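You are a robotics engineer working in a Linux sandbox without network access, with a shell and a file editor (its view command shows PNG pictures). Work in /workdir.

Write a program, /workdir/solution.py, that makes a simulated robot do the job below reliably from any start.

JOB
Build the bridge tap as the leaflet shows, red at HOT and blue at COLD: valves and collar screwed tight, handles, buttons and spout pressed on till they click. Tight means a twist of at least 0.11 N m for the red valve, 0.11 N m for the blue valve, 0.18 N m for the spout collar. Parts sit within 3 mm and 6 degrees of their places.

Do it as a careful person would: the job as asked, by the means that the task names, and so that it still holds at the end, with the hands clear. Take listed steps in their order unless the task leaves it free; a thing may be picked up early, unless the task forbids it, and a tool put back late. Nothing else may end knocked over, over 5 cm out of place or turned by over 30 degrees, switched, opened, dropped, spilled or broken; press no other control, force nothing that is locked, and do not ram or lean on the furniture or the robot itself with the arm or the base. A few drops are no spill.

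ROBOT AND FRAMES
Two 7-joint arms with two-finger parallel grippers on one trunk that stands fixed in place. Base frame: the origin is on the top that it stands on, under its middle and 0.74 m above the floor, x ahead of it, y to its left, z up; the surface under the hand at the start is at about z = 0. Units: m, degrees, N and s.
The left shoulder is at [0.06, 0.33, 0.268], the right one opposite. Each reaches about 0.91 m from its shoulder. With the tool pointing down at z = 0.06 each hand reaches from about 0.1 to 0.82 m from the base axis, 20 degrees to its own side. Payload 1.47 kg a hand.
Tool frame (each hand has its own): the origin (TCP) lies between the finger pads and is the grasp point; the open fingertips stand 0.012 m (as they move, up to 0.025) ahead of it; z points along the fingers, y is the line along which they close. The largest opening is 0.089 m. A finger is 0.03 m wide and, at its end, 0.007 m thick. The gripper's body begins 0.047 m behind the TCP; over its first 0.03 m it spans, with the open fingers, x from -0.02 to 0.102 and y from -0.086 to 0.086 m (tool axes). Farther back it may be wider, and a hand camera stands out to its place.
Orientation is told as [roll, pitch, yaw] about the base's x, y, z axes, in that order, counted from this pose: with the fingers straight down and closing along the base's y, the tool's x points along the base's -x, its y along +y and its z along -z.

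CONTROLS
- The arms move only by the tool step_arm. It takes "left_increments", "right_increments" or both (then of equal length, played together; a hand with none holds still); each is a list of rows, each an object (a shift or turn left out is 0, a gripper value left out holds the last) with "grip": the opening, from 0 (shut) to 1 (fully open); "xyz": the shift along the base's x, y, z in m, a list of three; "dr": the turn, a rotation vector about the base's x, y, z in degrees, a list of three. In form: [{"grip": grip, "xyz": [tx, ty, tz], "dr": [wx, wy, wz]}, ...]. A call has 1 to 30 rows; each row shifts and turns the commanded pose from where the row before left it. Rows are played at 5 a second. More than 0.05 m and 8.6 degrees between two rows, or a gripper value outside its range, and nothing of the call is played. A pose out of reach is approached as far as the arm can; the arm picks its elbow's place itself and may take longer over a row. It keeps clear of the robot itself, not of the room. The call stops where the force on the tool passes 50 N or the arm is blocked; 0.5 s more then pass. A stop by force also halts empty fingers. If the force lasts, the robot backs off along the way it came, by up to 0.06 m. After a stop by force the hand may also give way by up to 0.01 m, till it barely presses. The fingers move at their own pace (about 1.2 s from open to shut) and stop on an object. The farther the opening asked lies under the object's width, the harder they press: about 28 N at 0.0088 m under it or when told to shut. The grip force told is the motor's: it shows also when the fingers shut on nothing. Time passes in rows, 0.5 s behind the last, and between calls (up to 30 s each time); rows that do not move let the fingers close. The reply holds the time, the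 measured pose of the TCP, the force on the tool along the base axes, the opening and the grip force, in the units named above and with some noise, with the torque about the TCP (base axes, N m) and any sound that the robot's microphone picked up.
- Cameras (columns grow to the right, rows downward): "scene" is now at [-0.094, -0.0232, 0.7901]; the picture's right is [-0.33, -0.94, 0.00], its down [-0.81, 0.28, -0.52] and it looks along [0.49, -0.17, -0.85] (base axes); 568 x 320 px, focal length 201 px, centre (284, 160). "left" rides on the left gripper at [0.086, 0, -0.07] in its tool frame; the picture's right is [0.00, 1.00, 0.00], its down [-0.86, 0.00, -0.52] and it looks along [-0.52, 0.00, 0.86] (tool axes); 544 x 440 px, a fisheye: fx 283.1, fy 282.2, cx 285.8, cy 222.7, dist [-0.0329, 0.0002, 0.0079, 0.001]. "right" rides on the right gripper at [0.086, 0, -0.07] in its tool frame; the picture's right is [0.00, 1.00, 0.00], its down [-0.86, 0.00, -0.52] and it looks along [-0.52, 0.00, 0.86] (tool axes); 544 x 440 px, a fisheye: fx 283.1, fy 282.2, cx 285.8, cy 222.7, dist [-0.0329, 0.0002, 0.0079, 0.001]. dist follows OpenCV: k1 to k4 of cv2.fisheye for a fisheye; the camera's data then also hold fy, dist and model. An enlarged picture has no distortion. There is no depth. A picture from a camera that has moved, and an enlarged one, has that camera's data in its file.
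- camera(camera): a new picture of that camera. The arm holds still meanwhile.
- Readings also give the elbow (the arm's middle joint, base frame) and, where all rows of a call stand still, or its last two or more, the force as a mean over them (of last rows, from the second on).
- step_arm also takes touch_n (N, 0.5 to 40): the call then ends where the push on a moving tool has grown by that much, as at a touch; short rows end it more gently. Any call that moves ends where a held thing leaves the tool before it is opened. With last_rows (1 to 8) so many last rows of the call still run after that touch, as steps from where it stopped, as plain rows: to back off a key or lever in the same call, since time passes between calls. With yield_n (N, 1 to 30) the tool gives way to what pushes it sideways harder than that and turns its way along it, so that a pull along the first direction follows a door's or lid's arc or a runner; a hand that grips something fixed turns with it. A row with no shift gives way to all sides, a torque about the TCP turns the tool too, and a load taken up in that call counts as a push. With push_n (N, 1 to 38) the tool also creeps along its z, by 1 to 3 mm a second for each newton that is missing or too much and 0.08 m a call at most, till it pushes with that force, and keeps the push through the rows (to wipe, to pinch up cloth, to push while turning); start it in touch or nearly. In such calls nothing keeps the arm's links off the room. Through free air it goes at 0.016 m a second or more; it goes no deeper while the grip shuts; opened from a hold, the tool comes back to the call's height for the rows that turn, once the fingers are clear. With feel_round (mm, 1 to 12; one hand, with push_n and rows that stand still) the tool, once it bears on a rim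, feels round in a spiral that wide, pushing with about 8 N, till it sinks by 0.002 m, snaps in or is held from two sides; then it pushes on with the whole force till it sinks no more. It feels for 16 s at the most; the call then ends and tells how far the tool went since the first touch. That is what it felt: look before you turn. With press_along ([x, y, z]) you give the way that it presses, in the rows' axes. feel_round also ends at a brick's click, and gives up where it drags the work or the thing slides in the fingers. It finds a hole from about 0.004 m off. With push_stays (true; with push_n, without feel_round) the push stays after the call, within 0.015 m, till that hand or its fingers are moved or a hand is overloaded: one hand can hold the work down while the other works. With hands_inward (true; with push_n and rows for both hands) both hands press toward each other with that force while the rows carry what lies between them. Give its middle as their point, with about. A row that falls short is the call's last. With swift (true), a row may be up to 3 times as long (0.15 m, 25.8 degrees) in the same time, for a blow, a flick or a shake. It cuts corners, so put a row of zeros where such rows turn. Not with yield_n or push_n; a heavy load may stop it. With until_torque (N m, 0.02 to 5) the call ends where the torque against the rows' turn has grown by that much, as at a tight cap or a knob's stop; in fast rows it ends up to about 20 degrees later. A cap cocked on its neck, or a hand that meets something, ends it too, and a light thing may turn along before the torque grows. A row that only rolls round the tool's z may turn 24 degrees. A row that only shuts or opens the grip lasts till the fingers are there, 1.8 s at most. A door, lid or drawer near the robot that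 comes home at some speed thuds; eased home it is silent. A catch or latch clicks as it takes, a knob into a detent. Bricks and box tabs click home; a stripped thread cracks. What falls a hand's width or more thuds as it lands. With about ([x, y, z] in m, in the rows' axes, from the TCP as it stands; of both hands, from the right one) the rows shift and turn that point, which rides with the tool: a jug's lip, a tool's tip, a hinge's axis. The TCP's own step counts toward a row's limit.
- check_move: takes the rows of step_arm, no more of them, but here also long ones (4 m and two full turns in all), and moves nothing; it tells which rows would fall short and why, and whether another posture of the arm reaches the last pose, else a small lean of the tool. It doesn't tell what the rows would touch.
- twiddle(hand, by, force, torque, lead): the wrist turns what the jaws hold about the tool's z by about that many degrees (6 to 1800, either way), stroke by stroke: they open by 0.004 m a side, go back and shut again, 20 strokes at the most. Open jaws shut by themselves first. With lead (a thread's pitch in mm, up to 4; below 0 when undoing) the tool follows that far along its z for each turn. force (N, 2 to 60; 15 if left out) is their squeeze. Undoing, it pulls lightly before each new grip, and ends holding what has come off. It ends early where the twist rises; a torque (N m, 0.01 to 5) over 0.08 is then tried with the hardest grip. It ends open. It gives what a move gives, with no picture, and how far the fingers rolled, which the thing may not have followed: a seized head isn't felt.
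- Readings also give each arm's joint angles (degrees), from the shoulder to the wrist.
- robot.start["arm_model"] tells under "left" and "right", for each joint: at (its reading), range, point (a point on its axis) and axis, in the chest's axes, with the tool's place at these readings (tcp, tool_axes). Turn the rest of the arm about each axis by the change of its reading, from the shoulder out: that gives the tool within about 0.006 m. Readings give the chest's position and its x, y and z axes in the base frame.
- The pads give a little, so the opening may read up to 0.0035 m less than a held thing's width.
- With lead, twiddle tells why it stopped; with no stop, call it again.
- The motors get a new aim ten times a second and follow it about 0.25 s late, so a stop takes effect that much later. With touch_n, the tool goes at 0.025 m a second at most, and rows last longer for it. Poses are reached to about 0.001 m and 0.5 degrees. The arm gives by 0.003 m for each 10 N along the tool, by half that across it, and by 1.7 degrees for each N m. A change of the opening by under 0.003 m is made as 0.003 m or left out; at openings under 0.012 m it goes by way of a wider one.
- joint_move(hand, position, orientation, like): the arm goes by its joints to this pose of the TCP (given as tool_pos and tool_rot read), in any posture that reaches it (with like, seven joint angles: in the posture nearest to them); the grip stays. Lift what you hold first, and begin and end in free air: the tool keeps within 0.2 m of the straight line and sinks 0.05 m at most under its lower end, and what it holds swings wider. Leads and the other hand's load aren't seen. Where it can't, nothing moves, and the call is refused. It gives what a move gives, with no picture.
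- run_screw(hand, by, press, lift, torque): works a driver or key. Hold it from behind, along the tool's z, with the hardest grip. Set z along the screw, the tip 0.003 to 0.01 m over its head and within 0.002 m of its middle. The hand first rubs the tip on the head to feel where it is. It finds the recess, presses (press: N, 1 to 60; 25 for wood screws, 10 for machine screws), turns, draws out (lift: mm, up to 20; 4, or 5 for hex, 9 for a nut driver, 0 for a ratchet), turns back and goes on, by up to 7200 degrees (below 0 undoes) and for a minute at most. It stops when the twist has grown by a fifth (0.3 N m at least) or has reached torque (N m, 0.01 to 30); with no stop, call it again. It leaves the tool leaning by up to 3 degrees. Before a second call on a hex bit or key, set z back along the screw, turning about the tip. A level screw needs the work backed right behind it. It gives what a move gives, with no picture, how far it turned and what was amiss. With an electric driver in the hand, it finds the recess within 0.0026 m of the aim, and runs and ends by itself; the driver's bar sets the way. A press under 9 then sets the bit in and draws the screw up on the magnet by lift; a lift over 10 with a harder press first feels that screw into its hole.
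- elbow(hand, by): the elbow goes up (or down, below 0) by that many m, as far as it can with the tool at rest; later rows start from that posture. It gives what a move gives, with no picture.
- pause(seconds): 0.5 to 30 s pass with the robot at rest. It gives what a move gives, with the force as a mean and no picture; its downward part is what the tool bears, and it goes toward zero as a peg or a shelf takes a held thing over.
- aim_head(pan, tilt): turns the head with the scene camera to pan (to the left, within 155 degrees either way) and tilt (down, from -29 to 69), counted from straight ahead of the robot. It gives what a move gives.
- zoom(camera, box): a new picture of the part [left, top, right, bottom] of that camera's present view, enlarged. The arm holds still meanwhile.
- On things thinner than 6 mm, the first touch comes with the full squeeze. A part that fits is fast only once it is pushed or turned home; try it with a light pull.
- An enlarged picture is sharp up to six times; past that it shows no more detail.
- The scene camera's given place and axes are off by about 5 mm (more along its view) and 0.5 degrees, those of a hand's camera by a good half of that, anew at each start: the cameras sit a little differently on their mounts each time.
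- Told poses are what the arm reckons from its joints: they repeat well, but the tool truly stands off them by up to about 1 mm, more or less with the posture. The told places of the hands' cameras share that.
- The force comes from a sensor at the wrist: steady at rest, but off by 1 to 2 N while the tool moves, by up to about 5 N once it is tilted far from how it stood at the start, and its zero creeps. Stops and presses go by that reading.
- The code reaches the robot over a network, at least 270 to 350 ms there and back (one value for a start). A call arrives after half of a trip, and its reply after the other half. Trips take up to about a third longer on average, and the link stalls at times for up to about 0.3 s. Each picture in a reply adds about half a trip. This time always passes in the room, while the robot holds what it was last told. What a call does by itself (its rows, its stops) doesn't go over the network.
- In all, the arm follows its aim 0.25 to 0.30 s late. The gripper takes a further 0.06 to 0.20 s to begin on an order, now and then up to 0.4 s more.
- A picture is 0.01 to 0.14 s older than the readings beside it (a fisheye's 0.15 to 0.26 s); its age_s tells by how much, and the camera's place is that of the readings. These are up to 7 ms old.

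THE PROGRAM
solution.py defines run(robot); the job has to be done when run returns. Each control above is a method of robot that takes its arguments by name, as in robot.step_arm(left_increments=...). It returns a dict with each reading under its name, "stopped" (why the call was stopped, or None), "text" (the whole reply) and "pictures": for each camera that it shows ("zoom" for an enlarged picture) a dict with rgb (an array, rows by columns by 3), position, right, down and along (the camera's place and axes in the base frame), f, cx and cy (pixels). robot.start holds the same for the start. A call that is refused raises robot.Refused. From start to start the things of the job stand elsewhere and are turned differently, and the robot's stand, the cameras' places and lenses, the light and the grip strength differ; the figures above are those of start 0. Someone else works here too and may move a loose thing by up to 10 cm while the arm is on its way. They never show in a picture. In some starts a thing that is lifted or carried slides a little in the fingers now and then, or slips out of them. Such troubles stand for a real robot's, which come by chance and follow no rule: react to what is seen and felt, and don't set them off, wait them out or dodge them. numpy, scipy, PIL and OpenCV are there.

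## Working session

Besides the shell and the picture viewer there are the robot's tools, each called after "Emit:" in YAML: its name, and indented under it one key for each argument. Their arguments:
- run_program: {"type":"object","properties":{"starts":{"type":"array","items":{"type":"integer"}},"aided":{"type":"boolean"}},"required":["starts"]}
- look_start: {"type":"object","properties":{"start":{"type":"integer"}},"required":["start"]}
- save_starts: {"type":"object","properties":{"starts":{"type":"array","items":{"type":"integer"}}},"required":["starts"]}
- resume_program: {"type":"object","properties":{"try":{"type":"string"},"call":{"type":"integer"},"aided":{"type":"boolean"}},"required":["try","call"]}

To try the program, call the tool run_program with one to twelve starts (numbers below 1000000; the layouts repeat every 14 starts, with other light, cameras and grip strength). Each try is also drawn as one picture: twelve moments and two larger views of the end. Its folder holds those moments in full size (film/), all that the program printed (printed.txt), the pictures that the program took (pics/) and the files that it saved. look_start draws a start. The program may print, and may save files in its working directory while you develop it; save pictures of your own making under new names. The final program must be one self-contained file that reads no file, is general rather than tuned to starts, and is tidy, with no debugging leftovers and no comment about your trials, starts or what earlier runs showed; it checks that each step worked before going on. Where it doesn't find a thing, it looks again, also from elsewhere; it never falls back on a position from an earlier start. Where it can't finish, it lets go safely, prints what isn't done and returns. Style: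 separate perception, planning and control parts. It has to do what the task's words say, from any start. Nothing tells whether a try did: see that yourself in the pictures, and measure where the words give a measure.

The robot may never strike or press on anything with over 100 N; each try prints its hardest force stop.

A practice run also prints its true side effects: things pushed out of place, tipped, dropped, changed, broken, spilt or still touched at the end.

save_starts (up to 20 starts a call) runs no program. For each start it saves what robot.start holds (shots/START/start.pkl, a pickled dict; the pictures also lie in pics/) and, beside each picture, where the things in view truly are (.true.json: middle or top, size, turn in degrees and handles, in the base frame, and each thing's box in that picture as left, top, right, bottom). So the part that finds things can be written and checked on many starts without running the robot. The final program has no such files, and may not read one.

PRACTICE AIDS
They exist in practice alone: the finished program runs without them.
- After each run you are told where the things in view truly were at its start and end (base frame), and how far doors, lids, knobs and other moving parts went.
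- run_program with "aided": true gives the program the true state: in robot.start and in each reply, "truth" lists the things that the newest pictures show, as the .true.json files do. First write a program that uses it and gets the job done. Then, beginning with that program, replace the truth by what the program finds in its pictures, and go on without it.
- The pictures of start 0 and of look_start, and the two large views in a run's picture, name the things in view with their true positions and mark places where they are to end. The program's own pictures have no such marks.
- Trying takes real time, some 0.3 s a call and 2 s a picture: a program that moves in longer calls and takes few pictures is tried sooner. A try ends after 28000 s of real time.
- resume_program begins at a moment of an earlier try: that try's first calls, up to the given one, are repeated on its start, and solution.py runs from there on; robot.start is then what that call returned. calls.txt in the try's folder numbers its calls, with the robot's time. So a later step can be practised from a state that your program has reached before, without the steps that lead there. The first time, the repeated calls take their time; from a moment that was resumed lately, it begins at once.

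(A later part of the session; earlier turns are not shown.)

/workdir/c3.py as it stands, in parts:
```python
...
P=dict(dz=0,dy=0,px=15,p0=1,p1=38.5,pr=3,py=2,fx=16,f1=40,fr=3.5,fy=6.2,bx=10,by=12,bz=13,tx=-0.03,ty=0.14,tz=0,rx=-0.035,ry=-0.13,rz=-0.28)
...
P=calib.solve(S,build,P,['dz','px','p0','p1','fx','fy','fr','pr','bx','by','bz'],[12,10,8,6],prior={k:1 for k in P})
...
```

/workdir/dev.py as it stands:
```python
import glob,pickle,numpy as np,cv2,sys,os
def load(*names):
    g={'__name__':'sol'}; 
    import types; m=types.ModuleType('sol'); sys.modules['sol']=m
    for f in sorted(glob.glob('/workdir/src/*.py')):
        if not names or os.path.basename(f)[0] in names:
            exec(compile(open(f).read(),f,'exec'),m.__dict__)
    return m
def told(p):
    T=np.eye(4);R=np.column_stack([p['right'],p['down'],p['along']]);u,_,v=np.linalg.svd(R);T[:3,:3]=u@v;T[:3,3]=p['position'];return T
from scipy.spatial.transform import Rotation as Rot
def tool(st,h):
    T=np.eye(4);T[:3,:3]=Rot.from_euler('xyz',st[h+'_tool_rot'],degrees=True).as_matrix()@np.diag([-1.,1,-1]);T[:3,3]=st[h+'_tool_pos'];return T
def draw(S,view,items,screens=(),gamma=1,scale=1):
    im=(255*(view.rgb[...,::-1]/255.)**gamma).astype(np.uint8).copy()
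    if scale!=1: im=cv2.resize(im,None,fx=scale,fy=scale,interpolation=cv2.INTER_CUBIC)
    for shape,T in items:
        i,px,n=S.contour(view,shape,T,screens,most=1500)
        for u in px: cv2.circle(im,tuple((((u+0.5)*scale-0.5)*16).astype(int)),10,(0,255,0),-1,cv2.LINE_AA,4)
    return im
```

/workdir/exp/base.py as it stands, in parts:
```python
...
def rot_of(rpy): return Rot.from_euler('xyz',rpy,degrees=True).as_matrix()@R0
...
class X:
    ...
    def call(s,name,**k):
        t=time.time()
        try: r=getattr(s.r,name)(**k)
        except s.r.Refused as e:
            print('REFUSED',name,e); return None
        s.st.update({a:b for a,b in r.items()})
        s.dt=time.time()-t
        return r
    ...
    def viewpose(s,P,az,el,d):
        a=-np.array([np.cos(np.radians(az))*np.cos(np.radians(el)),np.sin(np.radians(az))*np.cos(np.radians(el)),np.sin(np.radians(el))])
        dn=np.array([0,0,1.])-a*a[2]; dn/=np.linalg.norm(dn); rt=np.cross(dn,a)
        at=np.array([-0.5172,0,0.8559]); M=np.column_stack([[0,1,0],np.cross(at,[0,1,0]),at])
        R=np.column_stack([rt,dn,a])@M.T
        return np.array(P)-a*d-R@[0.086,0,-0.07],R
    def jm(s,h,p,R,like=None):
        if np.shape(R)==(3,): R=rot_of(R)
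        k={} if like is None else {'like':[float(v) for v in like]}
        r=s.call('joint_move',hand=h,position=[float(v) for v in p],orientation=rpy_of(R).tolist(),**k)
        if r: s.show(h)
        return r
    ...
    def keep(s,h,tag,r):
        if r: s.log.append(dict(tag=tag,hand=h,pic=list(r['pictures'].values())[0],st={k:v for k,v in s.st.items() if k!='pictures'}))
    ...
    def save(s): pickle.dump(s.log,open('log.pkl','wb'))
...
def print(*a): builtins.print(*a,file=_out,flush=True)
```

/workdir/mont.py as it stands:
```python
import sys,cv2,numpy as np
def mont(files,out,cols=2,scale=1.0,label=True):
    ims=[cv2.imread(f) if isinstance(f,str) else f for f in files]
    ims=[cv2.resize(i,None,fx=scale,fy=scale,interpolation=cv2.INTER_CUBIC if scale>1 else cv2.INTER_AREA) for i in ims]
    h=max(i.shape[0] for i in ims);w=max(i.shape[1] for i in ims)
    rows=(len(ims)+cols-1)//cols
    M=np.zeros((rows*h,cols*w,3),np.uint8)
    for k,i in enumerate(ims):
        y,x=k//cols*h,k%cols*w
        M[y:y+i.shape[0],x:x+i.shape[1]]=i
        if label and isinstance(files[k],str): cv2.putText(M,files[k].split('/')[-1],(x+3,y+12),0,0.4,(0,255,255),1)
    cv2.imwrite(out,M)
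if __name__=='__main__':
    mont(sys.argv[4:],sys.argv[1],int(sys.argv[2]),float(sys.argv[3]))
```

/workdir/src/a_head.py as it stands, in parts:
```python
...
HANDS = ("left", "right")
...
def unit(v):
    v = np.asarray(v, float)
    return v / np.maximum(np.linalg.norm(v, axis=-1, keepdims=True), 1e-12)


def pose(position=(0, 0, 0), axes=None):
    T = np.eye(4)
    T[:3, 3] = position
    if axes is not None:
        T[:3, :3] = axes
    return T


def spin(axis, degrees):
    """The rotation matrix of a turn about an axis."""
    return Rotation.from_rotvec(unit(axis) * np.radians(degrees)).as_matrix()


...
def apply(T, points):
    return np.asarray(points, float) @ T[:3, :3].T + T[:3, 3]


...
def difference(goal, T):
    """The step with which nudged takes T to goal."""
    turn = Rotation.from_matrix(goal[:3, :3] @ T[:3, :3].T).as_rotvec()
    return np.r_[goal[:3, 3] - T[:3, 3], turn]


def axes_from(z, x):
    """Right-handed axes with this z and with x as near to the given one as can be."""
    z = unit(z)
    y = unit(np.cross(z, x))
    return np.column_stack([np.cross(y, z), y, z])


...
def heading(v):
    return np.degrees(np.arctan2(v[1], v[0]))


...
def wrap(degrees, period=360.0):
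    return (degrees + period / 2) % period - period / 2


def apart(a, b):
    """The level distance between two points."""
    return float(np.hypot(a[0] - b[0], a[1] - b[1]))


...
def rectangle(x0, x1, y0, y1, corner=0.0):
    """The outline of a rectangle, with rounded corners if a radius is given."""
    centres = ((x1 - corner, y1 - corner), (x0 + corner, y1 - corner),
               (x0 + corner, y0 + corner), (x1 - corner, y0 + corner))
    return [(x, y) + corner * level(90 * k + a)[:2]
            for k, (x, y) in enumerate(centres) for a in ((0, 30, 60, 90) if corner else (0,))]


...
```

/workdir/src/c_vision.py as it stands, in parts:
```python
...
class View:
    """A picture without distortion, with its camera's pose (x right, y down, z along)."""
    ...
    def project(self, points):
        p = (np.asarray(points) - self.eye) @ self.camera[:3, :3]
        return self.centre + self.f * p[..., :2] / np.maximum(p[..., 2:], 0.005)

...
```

View /workdir/m.png

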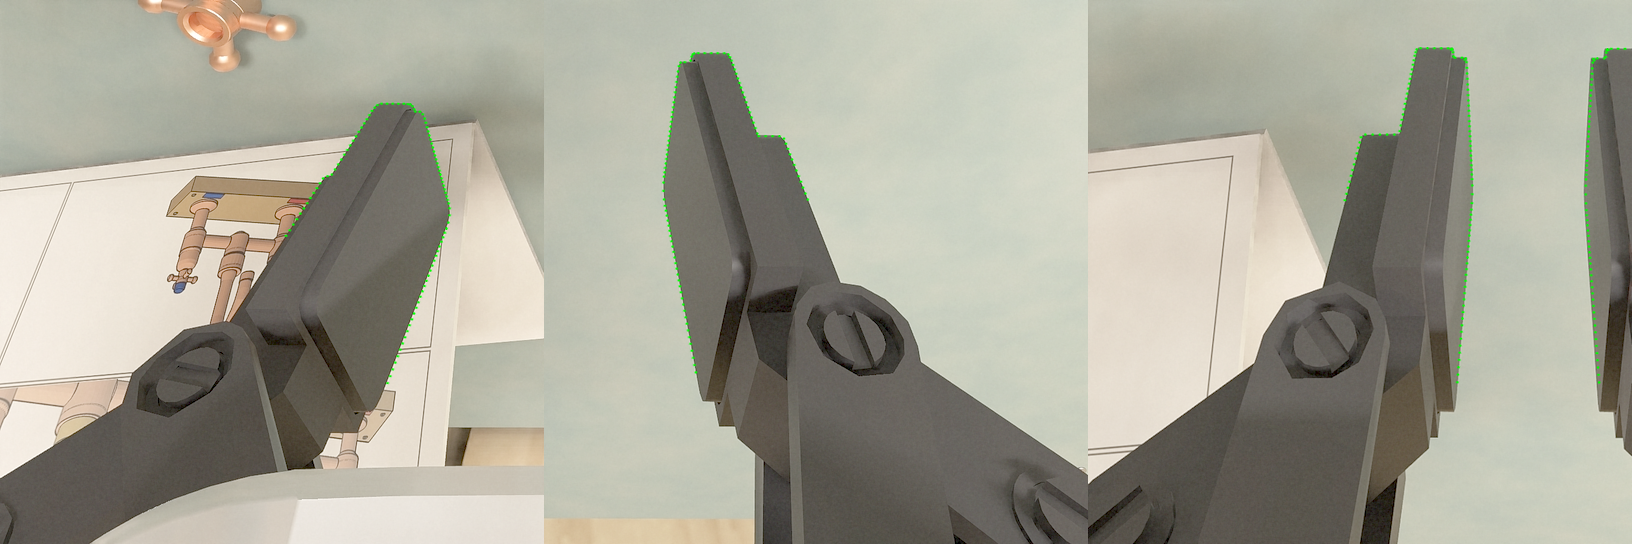

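```bash
cd /workdir
python3 - <<'E'
from dev import *
np.set_printoptions(suppress=True,linewidth=150,precision=4)
S=load('a')
def screw(p,a,deg):
    R=S.spin(a,deg); return S.pose(p-R@p,R)
for s in (1,5):
  d=pickle.load(open(f'shots/{s}/start.pkl','rb'))
  for h in('left','right'):
    m=d['arm_model'][h]; T=np.eye(4); P=[];A=[]
    for k in range(7):
        P.append(S.apply(T,m['point'][k]));A.append(T[:3,:3]@m['axis'][k]); T=T@screw(np.array(m['point'][k]),m['axis'][k],-m['at'][k])
    Z=T@S.pose(m['tcp'],np.array(m['tool_axes']).T)
    if s==1: print(h);print(np.c_[P,A]);print(Z[:3])
    else: print(Z[:3,3])
d=pickle.load(open(f'shots/1/start.pkl','rb'))
e=[]
for l in pickle.load(open('runs/006_start1/log.pkl','rb')):
  for h in('left','right'):
    m=d['arm_model'][h]; T=np.eye(4)
    for k in range(7): T=T@screw(np.array(m['point'][k]),m['axis'][k],l['st'][h+'_joint angles'][k]-m['at'][k])
    Z=T@S.pose(m['tcp'],np.array(m['tool_axes']).T); Z[2,3]+=0.268
    e.append(S.difference(Z,tool(l['st'],h)))
print(np.abs(e).max(0),np.std(e,0))
E
```

```text
left
[[ 0.06    0.33    0.      0.      0.     -1.    ]
 [ 0.06    0.33    0.      0.      1.0001  0.    ]
 [ 0.0601  0.33    0.293  -0.      0.     -1.    ]
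 [ 0.1125  0.33    0.293   0.      1.     -0.    ]
 [ 0.035   0.33    0.6355  0.      0.0001 -1.    ]
 [ 0.035   0.33    0.6355 -0.      1.     -0.    ]
 [-0.041   0.33    0.7325 -0.0001 -0.     -1.    ]]
[[-1.      0.0001  0.0001 -0.0409]
 [-0.0001 -1.      0.      0.33  ]
 [ 0.0001  0.      1.      0.8823]]
right
[[ 0.06   -0.33    0.      0.      0.      1.    ]
 [ 0.06   -0.33    0.      0.0001  1.      0.    ]
 [ 0.06   -0.33    0.293  -0.     -0.      1.    ]
 [ 0.1125 -0.33    0.293   0.0001  1.      0.0001]
 [ 0.0349 -0.33    0.6355 -0.0001 -0.      1.    ]
 [ 0.0349 -0.33    0.6355  0.0003  1.      0.0001]
 [-0.0411 -0.33    0.7324 -0.0001 -0.0001  1.    ]]
[[-1.     -0.0003 -0.0001 -0.0411]
 [ 0.0003 -1.     -0.0001 -0.33  ]
 [-0.0001 -0.0001  1.      0.8822]]
[-0.0409  0.33    0.8823]
[-0.0411 -0.3299  0.8823]
[0.0006 0.0006 0.0006 0.0022 0.0017 0.0024] [0.0002 0.0002 0.0003 0.0011 0.0009 0.001 ]
```

```bash
cd /workdir; cat > carve.py <<'E'
from dev import *
from mont import mont
S=load('a','c')
def screw(p,a,deg):
    R=S.spin(a,deg); return S.pose(p-R@p,R)
PT=np.array([[0,0,0],[0,0,0],[0,0,.293],[.0525,0,.293],[-.025,0,.6355],[-.025,0,.6355],[-.101,0,.7325]])
def frames(h,q):
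    s=-1 if h=='left' else 1; T=S.pose([0.06,-s*0.33,0.268]); F=[T]
    for k in range(7):
        T=T@screw(PT[k],[0,0,s] if k%2==0 else [0,1,0],q[k]); F.append(T)
    return F
# link, a, b, radius (mm, zero reading, from shoulder)
CAPS=[(0,(0,0,-262),(0,0,-262),66),(0,(0,0,-240),(0,0,-110),50),(1,(0,0,-110),(0,10,0),50),(1,(0,0,0),(0,40,0),52),
(2,(0,85,0),(0,85,60),50),(2,(0,85,60),(0,0,150),50),(2,(0,0,150),(0,0,180),47),
(3,(0,0,180),(52,-10,293),47),(3,(52,10,293),(52,-40,293),47),
(4,(52,-75,293),(20,-70,350),45),(4,(20,-70,350),(-25,0,440),43),(4,(-25,0,440),(-25,0,480),42),
(5,(-25,0,480),(-25,-55,570),40),(5,(-25,-60,570),(-25,-60,635),40),
(6,(-25,-10,635),(-101,0,640),42),(6,(-101,0,615),(-101,0,720),42)]
if __name__=='__main__':
  ims=[]
  for s in map(int,sys.argv[1:]):
    d=pickle.load(open(f'shots/{s}/start.pkl','rb')); p=d['pictures']['scene']; v=S.View(p,told(p))
    im=cv2.resize(p['rgb'][...,::-1],None,fx=1.5,fy=1.5,interpolation=cv2.INTER_CUBIC)
    for h in('left','right'):
        F=frames(h,d[h+'_joint angles'])
        for k,a,b,r in CAPS:
            u=S.unit(np.random.randn(400,3))*r
            P=S.apply(F[k],np.r_[a+u,b+u]/1000)
            hull=cv2.convexHull((v.project(P)*1.5).astype(np.int32))
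            cv2.polylines(im,[hull],True,[(0,0,0),(255,0,0),(0,160,0),(0,0,255),(255,0,255),(0,200,200),(255,200,0)][k],1)
    ims.append(im)
  mont(ims,'m.png',2)
E
python3 carve.py 2 3 6 7 10 13
```

```text
(no output)
```

View /workdir/m.png

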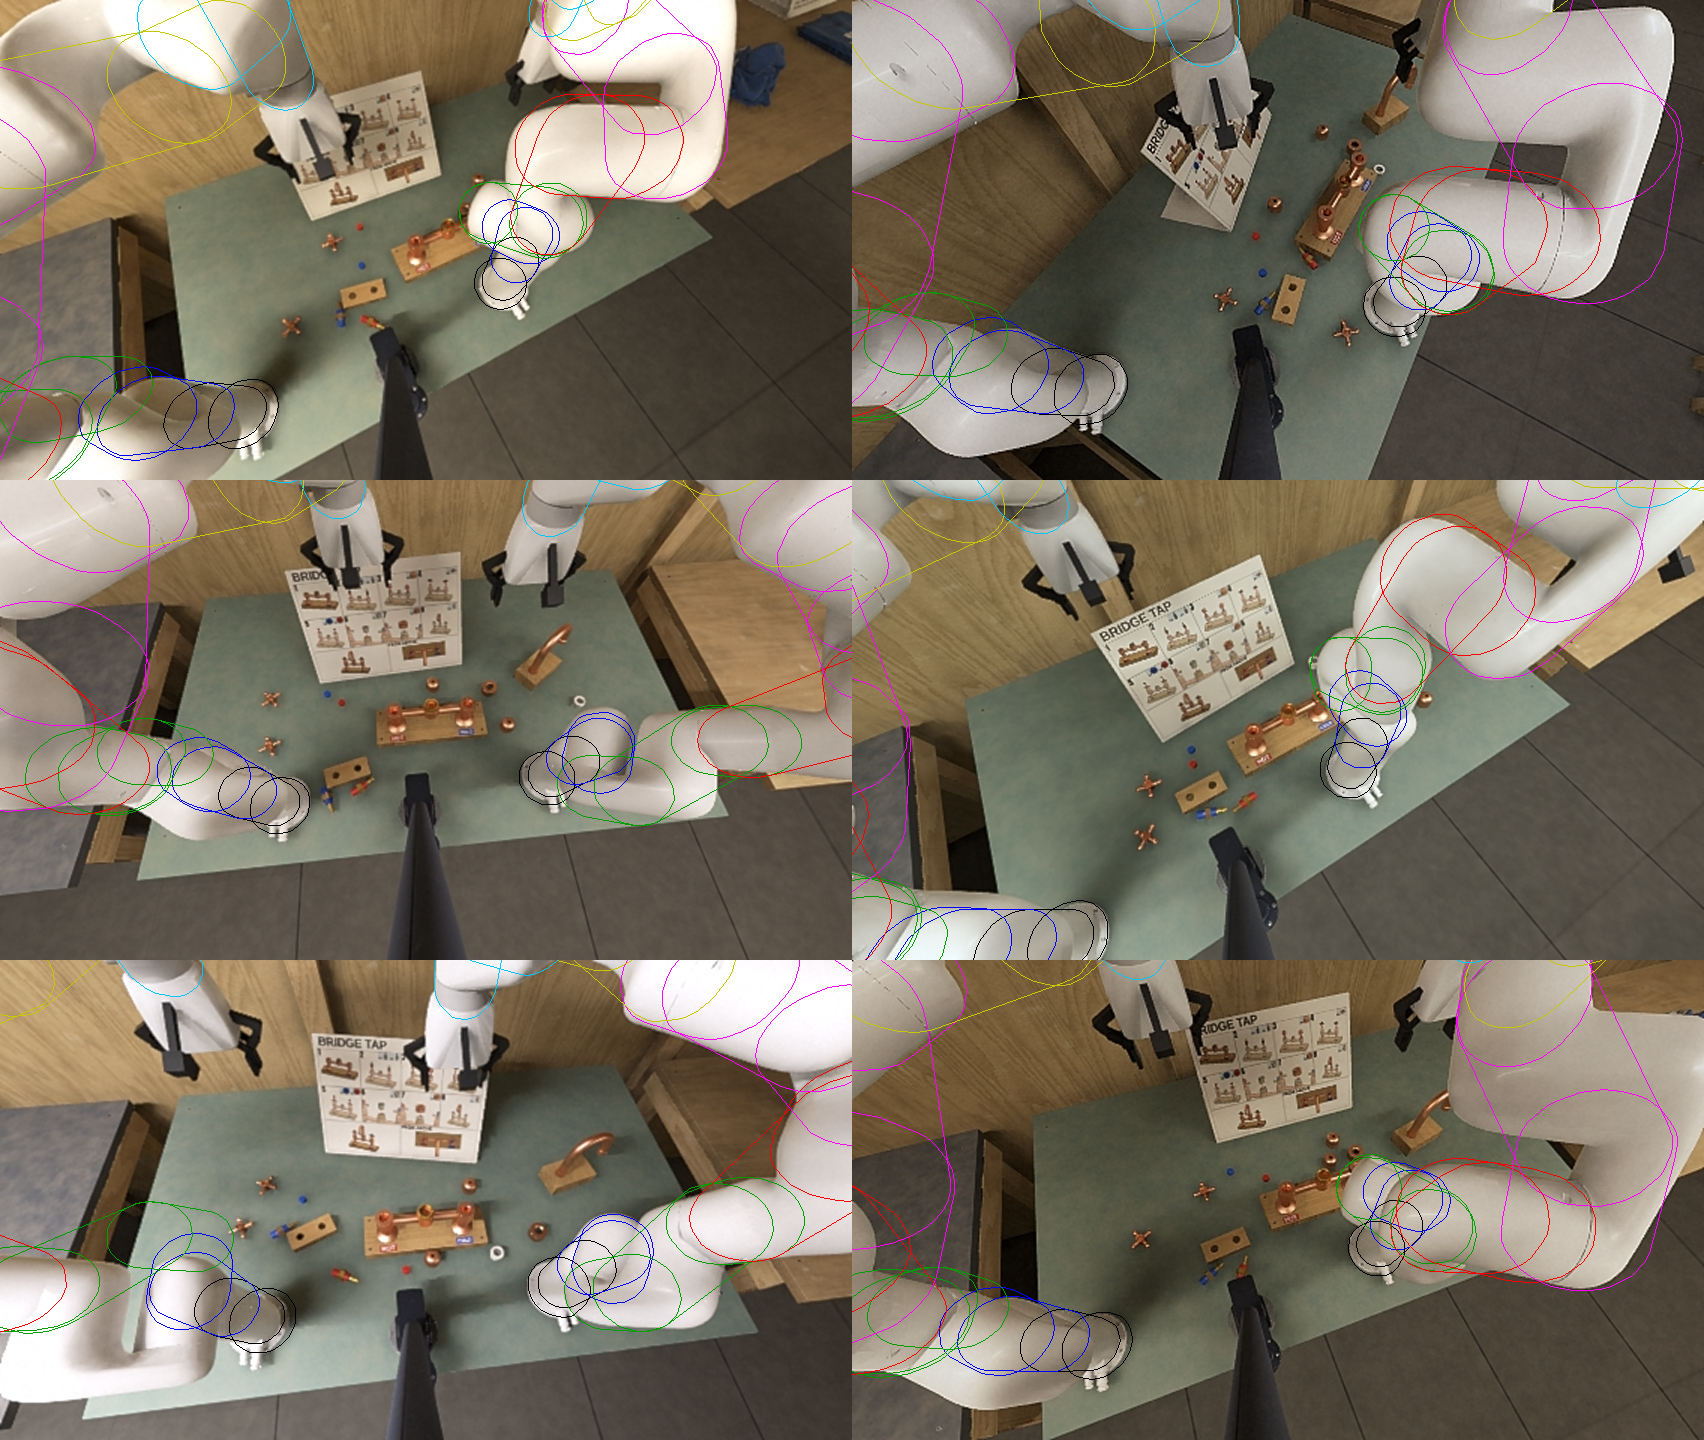

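```bash
cd /workdir; cat > src/e_arm.py <<'E'
# ======================================================================
# PLANNING
# ======================================================================

def screws(points, axes, degrees):
    """The motions (n x 7 x 4 x 4) that turn by these angles about the joints' axes."""
    R = Rotation.from_rotvec((axes * np.radians(degrees)[..., None]).reshape(-1, 3)).as_matrix()
    T = np.tile(np.eye(4), degrees.shape + (1, 1))
    T[..., :3, :3] = R.reshape(degrees.shape + (3, 3))
    T[..., :3, 3] = points - (T[..., :3, :3] @ points[..., None])[..., 0]
    return T


class Arm:
    """The kinematics of one arm. A posture is a row of seven joint angles in degrees."""

    def __init__(self, model, chest):
        self.points = apply(chest, model["point"])
        self.axes = unit(np.array(model["axis"]) @ chest[:3, :3].T)
        self.home = chest @ pose(model["tcp"], axes_from(model["tool_axes"][2], model["tool_axes"][0]))
        back = self.frames(-np.array([model["at"]]))[0]
        self.points = np.array([apply(T, p) for T, p in zip(back, self.points)])
        self.axes = np.array([T[:3, :3] @ a for T, a in zip(back, self.axes)])
        self.home = back[7] @ self.home
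        self.low, self.high = np.array(model["range"]).T
        self.shoulder = self.points[0]
        self.sense = np.sign(self.axes[0, 2])

    def frames(self, Q):
        """For each posture, the motion of each link away from the all-zero posture."""
        steps = screws(self.points, self.axes, np.asarray(Q, float))
        F = [np.tile(np.eye(4), (len(Q), 1, 1))]
        for k in range(7):
            F.append(F[-1] @ steps[:, k])
        return np.stack(F, 1)

    def tool(self, Q):
        return self.frames(Q)[:, 7] @ self.home

    def slack(self, Q):
        """How far the joint nearest to one of its limits is from it."""
        return np.minimum(Q - self.low, self.high - Q).min(-1)

    def jacobian(self, Q):
        F = self.frames(Q)
        T = F[:, 7] @ self.home
        axes = (F[:, :7, :3, :3] @ self.axes[..., None])[..., 0]
        points = (F[:, :7, :3, :3] @ self.points[..., None])[..., 0] + F[:, :7, :3, 3]
        return T, np.concatenate([np.cross(axes, T[:, None, :3, 3] - points), 0.3 * axes], 2).transpose(0, 2, 1)

    def solve(self, goals, Q, rounds=30, ease=0.0):
        """Postures near Q that put the tool at the goals, and which of them do.

        With ease, the spare freedom is used to draw the joints away from their limits.
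        """
        Q = np.array(Q, float)
        goals = np.broadcast_to(goals, (len(Q), 4, 4))
        for step in range(rounds + 1):
            T, J = self.jacobian(Q)
            turn = Rotation.from_matrix(goals[:, :3, :3] @ T[:, :3, :3].transpose(0, 2, 1)).as_rotvec()
            error = np.c_[goals[:, :3, 3] - T[:, :3, 3], 0.3 * turn]
            size = np.linalg.norm(error, axis=1)
            if step == rounds or (not ease and size.max() < 1e-4):
                return Q, size < 5e-4
            push = np.clip(self.low + 25 - Q, 0, 30) - np.clip(Q - self.high + 25, 0, 30)
            push = np.radians(push) * (ease if step < rounds - 6 else 0)
            damping = (1e-5 + 0.05 * size ** 2)[:, None, None] * np.eye(6)
            rest = error[..., None] - J @ push[..., None]
            Jt = J.transpose(0, 2, 1)
            move = np.degrees(push + (Jt @ np.linalg.solve(J @ Jt + damping, rest))[..., 0])
            Q += move / np.maximum(1, np.abs(move).max(1, keepdims=True) / 25)
            if ease:
                Q[:, ::2] = wrap(Q[:, ::2])
                Q[:, 1::2] = np.clip(Q[:, 1::2], self.low[1::2], self.high[1::2])

    def seeds(self, goal):
        """Elbow-up postures that face the goal, to start the search from."""
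        towards = heading(goal[:3, 3] - 0.2 * goal[:3, 2] - self.shoulder)
        near = apart(goal[:3, 3], self.shoulder) < 0.42
        wrists = ((0, 60), (90, 60), (-90, 60), (170, -50), (-170, -50), (0, -30))
        Q = np.array([[self.sense * (towards + swing), -35 if near else 10, -self.sense * swing,
                       150 if near else 110, roll, bend, 0]
                      for swing in (0, -50, 50) for roll, bend in wrists], float)
        T = self.tool(Q)
        twist = np.arctan2(T[:, :3, 1] @ goal[:3, 0], T[:, :3, 0] @ goal[:3, 0])
        Q[:, 6] = np.degrees(twist) * np.sign(self.axes[6] @ self.home[:3, 2])
        Q[:, ::2] = wrap(Q[:, ::2])
        return Q


E
cat > exp/e4.py <<'E'
def run(robot):
    x=X(robot); rng=np.random.default_rng(1)
    chest=pose(robot.start['chest position'],np.array(robot.start['chest axes']).T)
    A={h:Arm(robot.start['arm_model'][h],chest) for h in HANDS}
    def jq(h,q):
        T=A[h].tool([q])[0]; r=x.jm(h,T[:3,3],T[:3,:3],q)
        if r: print('   asked',np.round(q,1),'diff',np.round(np.array(r[h+'_joint angles'])-q,1), r['text'][:0])
    for h,o in (('right','left'),('left','right')):
        s=A[h].sense
        T=pose([0.3,s*0.2,0.42],np.column_stack([[0,0,-1],[1,0,0],[0,-1,0]]) if s>0 else np.column_stack([[0,0,-1],[-1,0,0],[0,1,0]]))
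        p,R=x.viewpose([0.15,-s*0.33,0.42],90*s+(-25*s),0,0.62); T=pose(p,R)
        Q,ok=A[o].solve(T,A[o].seeds(T),ease=0.3); Q=Q[ok&(A[o].slack(Q)>5)]
        q=Q[np.argmin(np.abs(Q[:,1:3]).sum(1))]; jq(o,q)
        for k in range(16):
            while 1:
                T=pose([rng.uniform(0.0,0.4),-s*rng.uniform(0.2,0.7),rng.uniform(0.32,0.42)],rot_of([rng.uniform(-25,25),rng.uniform(-25,25),rng.uniform(-180,180)]))
                Q,ok=A[h].solve(T,A[h].seeds(T),ease=0.3); Q=Q[ok&(A[h].slack(Q)>5)&(np.abs(Q[:,1])<50)&(np.abs(Q[:,4])<100)]
                if len(Q): break
            jq(h,Q[rng.integers(len(Q))])
            x.call('aim_head',pan=-s*rng.uniform(30,75),tilt=rng.uniform(30,55))
            x.keep(h,'scene',x.call('camera',camera='scene')); x.keep(h,'other',x.call('camera',camera=o))
    x.save()
E
cat src/a_head.py src/e_arm.py exp/base.py exp/e4.py > solution.py; python3 - <<'E'
from dev import *
import time
S=load('a','e');d=pickle.load(open('shots/1/start.pkl','rb'))
A=S.Arm(d['arm_model']['left'],S.pose(d['chest position']))
T=S.pose([0.25,0.2,0.05],np.diag([-1.,1,-1]));t=time.time();Q,ok=A.solve(T,A.seeds(T),ease=0.3);print(time.time()-t);print(np.c_[Q,ok].round(0).astype(int))
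E
```

```text
0.013239622116088867
[[  34  -27    0  177    0   30 -146    1]
 [  19  -28   22  176   19   32 -158    1]
 [  52  -28  -25  176  -22   32 -132    1]
 [  50    4  -17  147 -178  -29   32    1]
 [  19    4   16  147  178  -29   37    1]
 [  59  -30  -35  175  -31   34 -126    1]
 [  62  -31  -38  175  -34   35 -124    1]
 [  28  -27    9  176    8   31 -151    1]
 [  86  -51  -69  171  -63   54 -104    1]
 [ 107   14  -82  149 -154  -32    2    1]
 [ 102   10  -75  148 -160  -31   11    1]
 [  51  -28  -24  176  -21   32 -132    1]
 [  19  -28   22  176   19   32 -158    1]
 [ -24  -69   77  170   73   71  166    1]
 [  25  -27   14  176   12   31 -154    1]
 [ -35   11   78  148  158  -31   61    1]
 [ -38   14   82  149  153  -32   67    1]
 [  62  -31  -39  175  -34   35 -124    1]]
```

Emit:
run_program:
  starts: [4]

```text
start 4: the program ran to its end; ended at 207 s after 130 calls; force stops 0; side effects: none; picture: runs/007_start4/film.png
truly, at the start (base frame, m): valve shroud middle [0.159, -0.151, 0.016], turned 4.0 degrees; valve shroud middle [0.178, -0.378, 0.016], turned -108.0 degrees; nylon bush middle [0.147, -0.098, 0.013], turned -77.0 degrees; red valve middle [0.12, 0.173, 0.012], turned -142.0 degrees; cross handle middle [0.191, 0.393, 0.011], turned -107.0 degrees; red index button middle [0.309, 0.017, 0.008], turned -170.0 degrees; blue valve middle [0.264, 0.226, 0.012], turned -2.0 degrees; cross handle middle [0.282, 0.297, 0.011], turned -61.0 degrees; blue index button middle [0.305, 0.136, 0.008], turned -6.0 degrees; spout collar middle [0.298, -0.271, 0.013], turned -148.0 degrees; swan neck spout middle [0.361, -0.427, 0.092], turned -27.0 degrees; leaflet middle [0.54, -0.07, 0.133], turned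 -87.0 degrees; valve block middle [0.2, 0.2, 0.01], turned -90.0 degrees
truly, at the end (base frame, m): valve shroud middle [0.159, -0.151, 0.016], turned 4.0 degrees; valve shroud middle [0.178, -0.378, 0.016], turned -108.0 degrees; nylon bush middle [0.147, -0.098, 0.013], turned -77.0 degrees; red valve middle [0.12, 0.173, 0.012], turned -142.0 degrees; cross handle middle [0.191, 0.393, 0.011], turned -107.0 degrees; red index button middle [0.309, 0.017, 0.008], turned -170.0 degrees; blue valve middle [0.264, 0.226, 0.012], turned -2.0 degrees; cross handle middle [0.282, 0.297, 0.011], turned -61.0 degrees; blue index button middle [0.305, 0.136, 0.008], turned -6.0 degrees; spout collar middle [0.298, -0.271, 0.013], turned -148.0 degrees; swan neck spout middle [0.361, -0.427, 0.092], turned -27.0 degrees; leaflet middle [0.54, -0.07, 0.133], turned -87.0 degrees
```

```bash
cd /workdir; R=$(ls -d runs/* | tail -1); grep -E "REF|stopped [^N]|asked" $R/out.txt | cut -c1-230 | head -24; grep -E "^(left|right)" $R/out.txt | awk '{print $3,$NF}' | tr '\n' ';'
```

```text
   asked [  9.9 -14.6 -10.6 110.3  51.9 107.9  71.2] diff [-0.7  0.   0.7 -0.   0.1  0.  -0.2] 
   asked [-76.2 -11.7  -4.  112.7  19.8  91.9 124.1] diff [ 5.6 -0.4 -5.   0.3 -0.8 -0.6  1. ] 
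   asked [-81.3 -34.7  -4.5 123.1 -14.7 103.1 163.1] diff [-0.4  0.1  0.2 -0.1  0.2  0.1 -0.1] 
   asked [-47.3  -1.6   5.9  93.3 -10.5  84.5 -98.8] diff [ 5.  -0.1 -4.9  0.2 -0.3 -0.3  0.1] 
   asked [-29.3 -23.2 -34.3 113.   15.1  99.5 106.3] diff [-1.1  0.2  0.8  0.2  0.4 -0.1 -0.5] 
   asked [ -2.8 -27.  -29.  115.  -32.   96.6 144.9] diff [ 0.   0.1  0.  -0.   0.1  0.  -0. ] 
   asked [-135.1  -32.    64.4   93.4   27.2  121.7 -140.4] diff [ 6.9  6.4 -0.6  0.7 -4.  -3.   5.6] 
   asked [  3.9 -27.9 -51.7 114.7   4.3  75.1  83.2] diff [ 1.3 -0.5 -1.  -0.1 -0.6  0.   0.5] 
   asked [-52.2 -43.2 -29.8 120.2   5.  114.3 112.1] diff [ 0.9 -0.8 -0.5  0.2 -0.2 -0.3  0.7] 
   asked [ 43.5 -33.5   5.9 120.7 -13.5 113.4  88.9] diff [-2.8 -0.3  1.9  0.2  0.5 -0.4 -1.3] 
   asked [-82.2 -38.1 -15.5 135.4  13.7  83.9 126.4] diff [ 0.1  0.1 -0.2  0.   0.1  0.1  0.1] 
   asked [ 19.9 -47.6 -16.1 124.3 -13.9 110.1  53.4] diff [ 0.5  0.  -0.2 -0.  -0.2  0.1  0.2] 
   asked [ -9.1 -42.9   4.7 118.7   8.9 120.9 -27.7] diff [ 0.8 -0.  -0.4 -0.1 -0.2 -0.1  0.5] 
   asked [  21.5  -40.    -3.7  128.3   -1.   100.7 -145.7] diff [ 0.9  0.2 -0.6 -0.  -0.3  0.   0.4] 
   asked [-45.8 -40.2   8.9 122.8   1.9  88.3 -66.3] diff [ 0.8  0.1 -0.5  0.  -0.4 -0.1  0.7] 
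   asked [ -35.5  -11.9  -50.8  101.2   -2.6  105.4 -130.8] diff [ 0.  -0.1 -0.   0.1 -0.  -0.1  0.1] 
   asked [-88.3 -29.9  16.7 123.6 -14.4  94.6  37.3] diff [ 3.   0.4 -2.2 -0.1 -0.8  0.3  1.3] 
   asked [  9.9 -14.6 -10.6 110.3  51.9 107.9  71.2] diff [-0.7  0.1  0.7 -0.1  0.   0.1 -0.2] 
   asked [-82.6 -46.6   4.5 146.2  11.4  53.9  43.4] diff [ 1.4  0.  -1.2  0.2 -1.1 -0.4  0.9] 
   asked [  8.8 -35.7  16.7 122.4   9.2 118.  -65.7] diff [-0.6 -0.1  0.6 -0.1 -0.   0.  -0.3] 
   asked [ 32.3  -9.4 -17.6 106.    9.8 107.4 -35.3] diff [-1.8  0.2  1.6  0.   0.1 -0.  -0.1] 
   asked [-96.1 -42.1  12.6 135.5  14.6  89.2  84.1] diff [ 1.4  0.  -0.9  0.1 -0.7 -0.2  0.7] 
   asked [ -30.1  -42.6   -3.5  123.     9.1  114.8 -126.8] diff [ 4.  -0.2 -2.2  0.2 -0.8 -0.4  2.4] 
   asked [ -7.6 -11.8  17.1 103.7  -1.  107.9 109.5] diff [-3.4 -0.1  2.8 -0.2  0.4  0.1 -0.6] 
5.1 2.8;11.3 3.7;15.9 1.0;24.5 3.4;31.8 2.7;36.0 1.2;45.0 3.8;53.0 2.9;57.9 1.2;63.2 1.6;69.3 1.9;74.6 1.7;79.7 1.4;85.7 1.8;90.9 1.5;95.7 1.3;102.5 2.0;107.8 1.6;110.7 1.5;117.3 1.8;121.5 1.0;127.5 1.9;135.3 2.7;143.4 3.1;149.2 2.0;156.5 2.8;163.6 2.4;168.5 1.3;172.5 0.8;178.8 2.1;184.7 1.6;191.2 2.0;198.1 2.4;204.3 2.0;
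```

```bash
cd /workdir
cat > carve2.py <<'E'
from carve import *
exec(open('exp/base.py').read().split('class X')[0])
L=pickle.load(open('runs/007_start4/log.pkl','rb'))
data=[(l['pic'],l['st'],[l['hand']]) for l in L]
for s in range(14):
    d=pickle.load(open(f'shots/{s}/start.pkl','rb')); data.append((d['pictures']['scene'],d,['left','right']))
BOX={1:([-90,-120,-150],[90,120,90]),2:([-90,-90,-80],[90,170,220]),3:([-80,-130,150],[140,110,370]),4:([-110,-160,220],[130,80,500]),5:([-100,-130,450],[50,130,710]),6:([-170,-100,560],[50,100,740])}
def notarm(p):
    c=cv2.GaussianBlur(p['rgb'],(3,3),0).astype(float); mx=c.max(2); mn=c.min(2)
    m=((mx-mn)/(mx+1)>0.33)|((c[...,1]-c[...,0])/(mx+1)>0.06)
    if p.get('model')!='fisheye': m|=mx<60
    else: m&=mx>50
    return m
M=[notarm(p) for p,_,_ in data]
ims=[]
for k,(lo,hi) in BOX.items():
    ax=[np.arange(a,b,5) for a,b in zip(lo,hi)]; G=np.stack(np.meshgrid(*ax,indexing='ij'),-1); P=G.reshape(-1,3)/1000
    votes=np.zeros(len(P));n=np.zeros(len(P))
    for (p,st,hs),m in zip(data,M):
        for h in hs:
            W=S.apply(frames(h,st[h+'_joint angles'])[k],P*[1,-1 if h=='left' else 1,1]); u=np.round(project(p,W)).astype(int)
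            ok=(u[:,0]>=0)&(u[:,1]>=0)&(u[:,0]<m.shape[1])&(u[:,1]<m.shape[0])&((W-p['position'])@p['along']>0.05)
            votes[ok]+=m[u[ok,1],u[ok,0]]; n+=ok
    V=(votes<=1+0.04*n).reshape(G.shape[:3])
    for a,(i,j) in ((0,(1,2)),(1,(0,2))):
        im=np.full((420,420,3),255,np.uint8); f=lambda x,z:(int((x-lo[i])*1.4+20),int(410-(z-lo[j])*1.4))
        Sx=V.sum(a)
        for ii,jj in zip(*np.nonzero(Sx)):
            x,y=f(ax[i][ii],ax[j][jj]); c=int(max(0,220-Sx[ii,jj]*9)); cv2.rectangle(im,(x-3,y-3),(x+3,y+3),(c,c,c),-1)
        for t in range(-200,800,50):
            cv2.line(im,f(t,-999),f(t,999),(255,150,0),1);cv2.line(im,f(-999,t),f(999,t),(255,150,0),1)
            cv2.putText(im,str(t),(f(t,0)[0],418),0,0.35,(0,0,255));cv2.putText(im,str(t),(0,f(0,t)[1]),0,0.35,(0,0,255))
        cv2.putText(im,f'link{k} {"xyz"[i]}z',(300,15),0,0.5,(0,0,255)); ims.append(im)
mont(ims,'m.png',4)
E
time python3 carve2.py
```

```text
real	0m8.700s
user	0m14.758s
sys	0m0.346s
```

View /workdir/m.png

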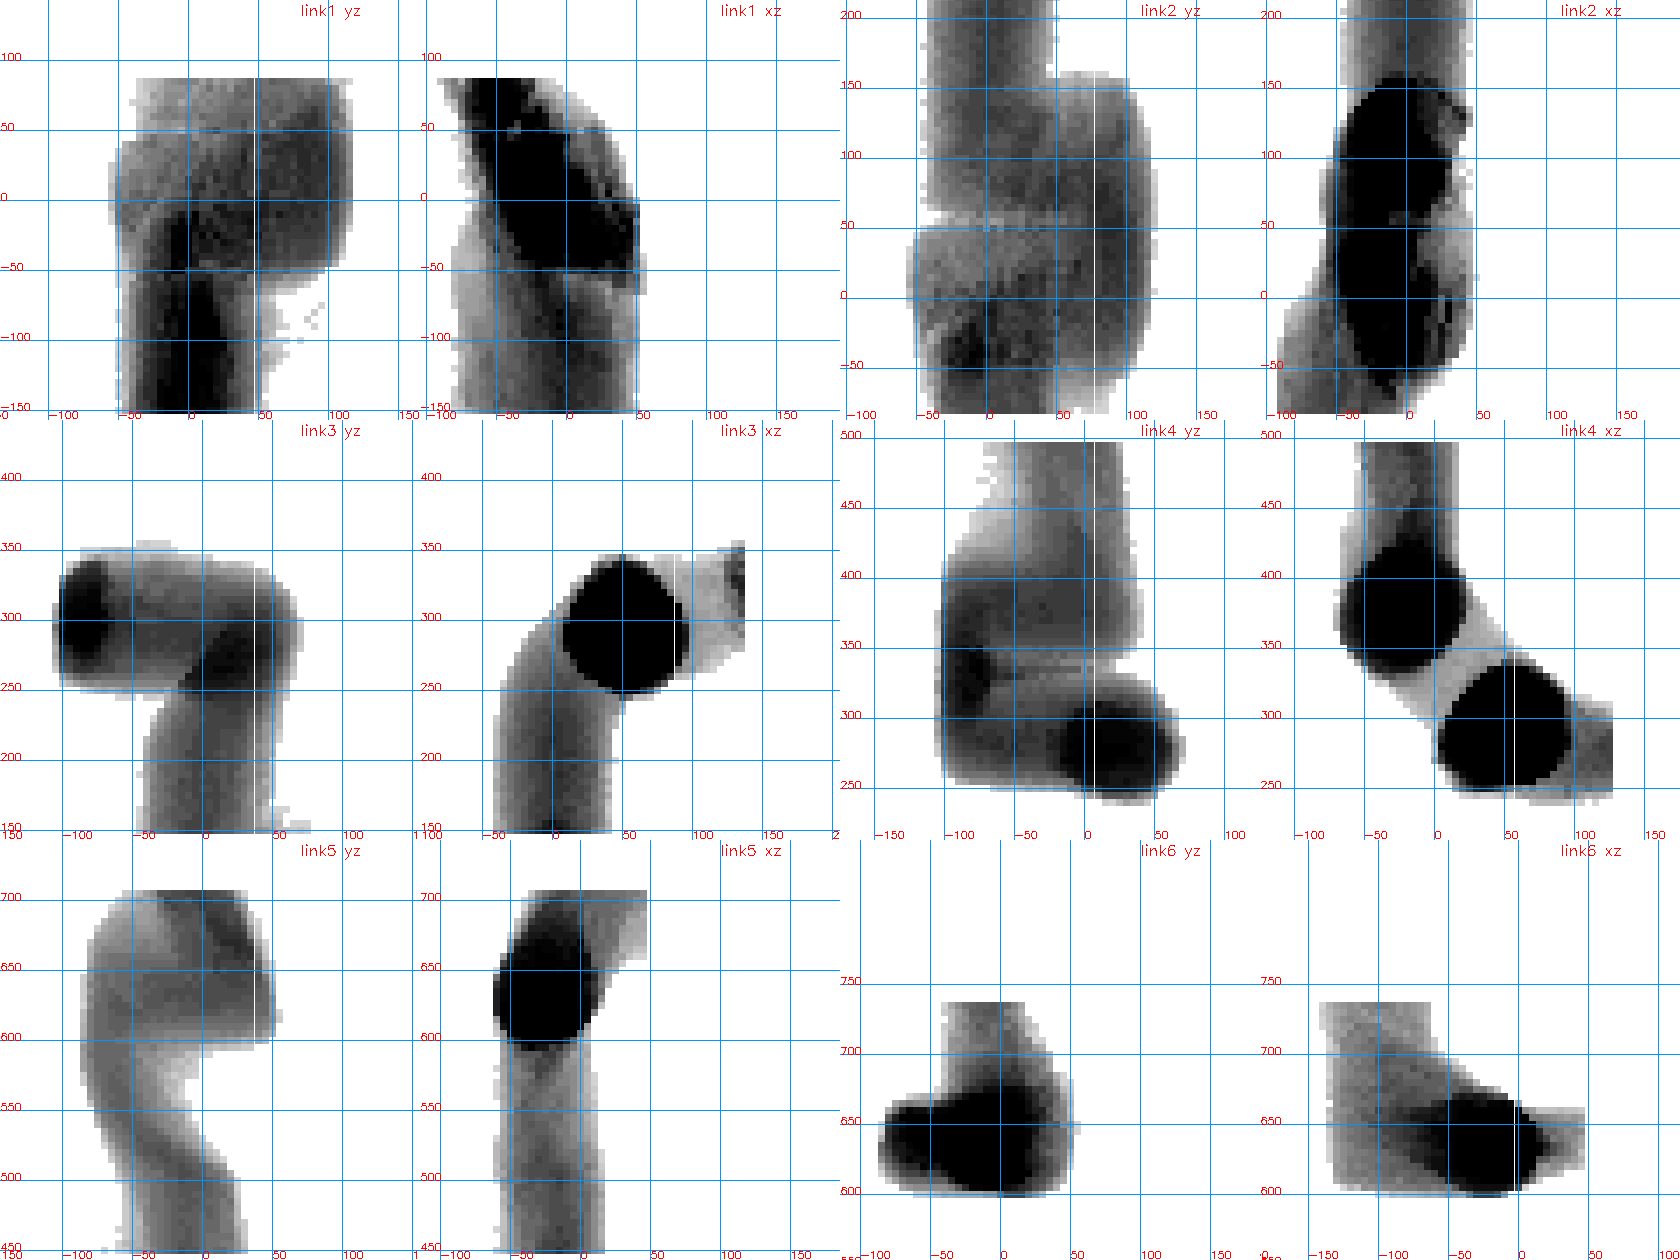

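```bash
cd /workdir; cat >> src/e_arm.py <<'E'
# Capsules that cover the right arm in its all-zero posture: link, both ends and radius,
# in mm from the shoulder. The left arm is its mirror image.
LINK_COVER = (
    (0, (0, 0, -250), (0, 0, -110), 52),
    (1, (0, 0, -100), (0, 0, -20), 51), (1, (0, -14, 0), (0, 30, 0), 53),
    (2, (0, 72, -5), (0, 72, 110), 51), (2, (0, 60, 110), (0, 0, 110), 50), (2, (0, 0, 110), (0, 0, 180), 47),
    (3, (0, 0, 180), (10, 10, 245), 46), (3, (10, 10, 245), (52, 25, 293), 47), (3, (52, 25, 293), (52, -40, 293), 49),
    (4, (52, -66, 293), (-22, -66, 372), 49), (4, (-22, -60, 372), (-22, -5, 378), 47),
    (4, (-25, 0, 378), (-25, 0, 480), 42),
    (5, (-25, -3, 480), (-25, -52, 565), 39), (5, (-25, -52, 565), (-25, -54, 640), 39),
    (6, (-25, -15, 635), (-25, 15, 635), 42), (6, (-25, 0, 640), (-101, 0, 632), 43),
    (6, (-60, 0, 662), (-60, 0, 662), 43), (6, (-101, 0, 635), (-101, 0, 745), 41))

# Capsules that cover the camera pole, in mm in the base frame.
POLE_COVER = (((0, 0, 15), (0, 0, 60), 55), ((-60, 0, 120), (35, 0, 120), 42), ((-10, 0, 150), (-110, 0, 720), 28),
              ((-110, 0, 780), (-110, 0, 780), 80))


def beads(start, end, radius, spacing=0.7):
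    """Spheres (x, y, z, radius in m) along a capsule that is given in mm."""
    count = 1 + int(np.ceil(np.linalg.norm(np.subtract(end, start)) / (radius * spacing)))
    return np.c_[np.linspace(start, end, count), np.full(count, radius)] * MM


def hand_cover(gap):
    """Spheres that cover the gripper at an opening, in the tool frame."""
    half, tip = gap / 2 / MM, fingertip(gap) / MM
    bend = np.arcsin((half - 9) / 55)
    capsules = [((86, 0, -70), (86, 0, -70), 21), ((75, 0, -80), (40, 0, -105), 10),
                ((-50, 0, -82), (-50, 0, -98), 25), ((0, -14, -112), (0, 14, -112), 38),
                ((0, -42, -140), (0, 42, -140), 15), ((0, -18, -82), (0, 18, -82), 33),
                ((0, -26, -62), (0, 26, -62), 23)]
    for side in (-1, 1):
        knee = (0, side * (35 + 55 * np.sin(bend)), tip - 61)
        capsules += [((x, side * (half + 3.5), tip - 3.5), (x, side * (half + 3.5), tip - 30), 4.2)
                     for x in (-12.5, -4, 4, 12.5)]
        capsules += [((0, side * (half + 8), tip - 20), (0, side * (half + 10), tip - 44), 10),
                     ((0, side * (half + 11), tip - 48), knee, 14), (knee, (0, side * 35, -91), 12)]
    return np.vstack([beads(*capsule, spacing=1.4) for capsule in capsules])


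E
cat > src/b_parts.py <<'E'
def fingertip(gap):
    """How far the fingertips stand ahead of the TCP at an opening."""
    return float(np.sqrt(0.055 ** 2 - (gap / 2 - 0.009) ** 2) - 0.0302)


E
cat > ov.py <<'E'
from dev import *
from mont import mont
exec(open('exp/base.py').read().split('class X')[0])
S=load('a','b','e')
L=pickle.load(open('runs/006_start1/log.pkl','rb'))
L7=pickle.load(open('runs/007_start4/log.pkl','rb'))
def over(p,B,sc=1):
    im=cv2.resize((255*(p['rgb'][...,::-1]/255.)**0.6).astype(np.uint8),None,fx=sc,fy=sc); m=np.zeros(im.shape[:2],np.uint8)
    u=S.unit(np.random.randn(300,3))
    for b in B: cv2.fillConvexPoly(m,cv2.convexHull((project(p,b[:3]+u*b[3])*sc).astype(np.int32)),255)
    cv2.drawContours(im,cv2.findContours(m,cv2.RETR_LIST,1)[0],-1,(0,0,255),1); return im
ims=[]
for i in (21,22,23):
    B=S.hand_cover(L[i]['st']['left_finger_gap']); B[:,:3]=S.apply(tool(L[i]['st'],'left'),B[:,:3]); ims.append(over(L[i]['pic'],B)[:440])
B=np.vstack([S.beads(*c) for c in S.POLE_COVER])
ims.append(over(L[19]['pic'],B))
o=[l for l in L7 if l['tag']=='other']
ims+=[over(o[3]['pic'],B),over(o[20]['pic'],B)]
mont(ims,'m.png',3)
E
python3 ov.py
```

```text
(no output)
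```

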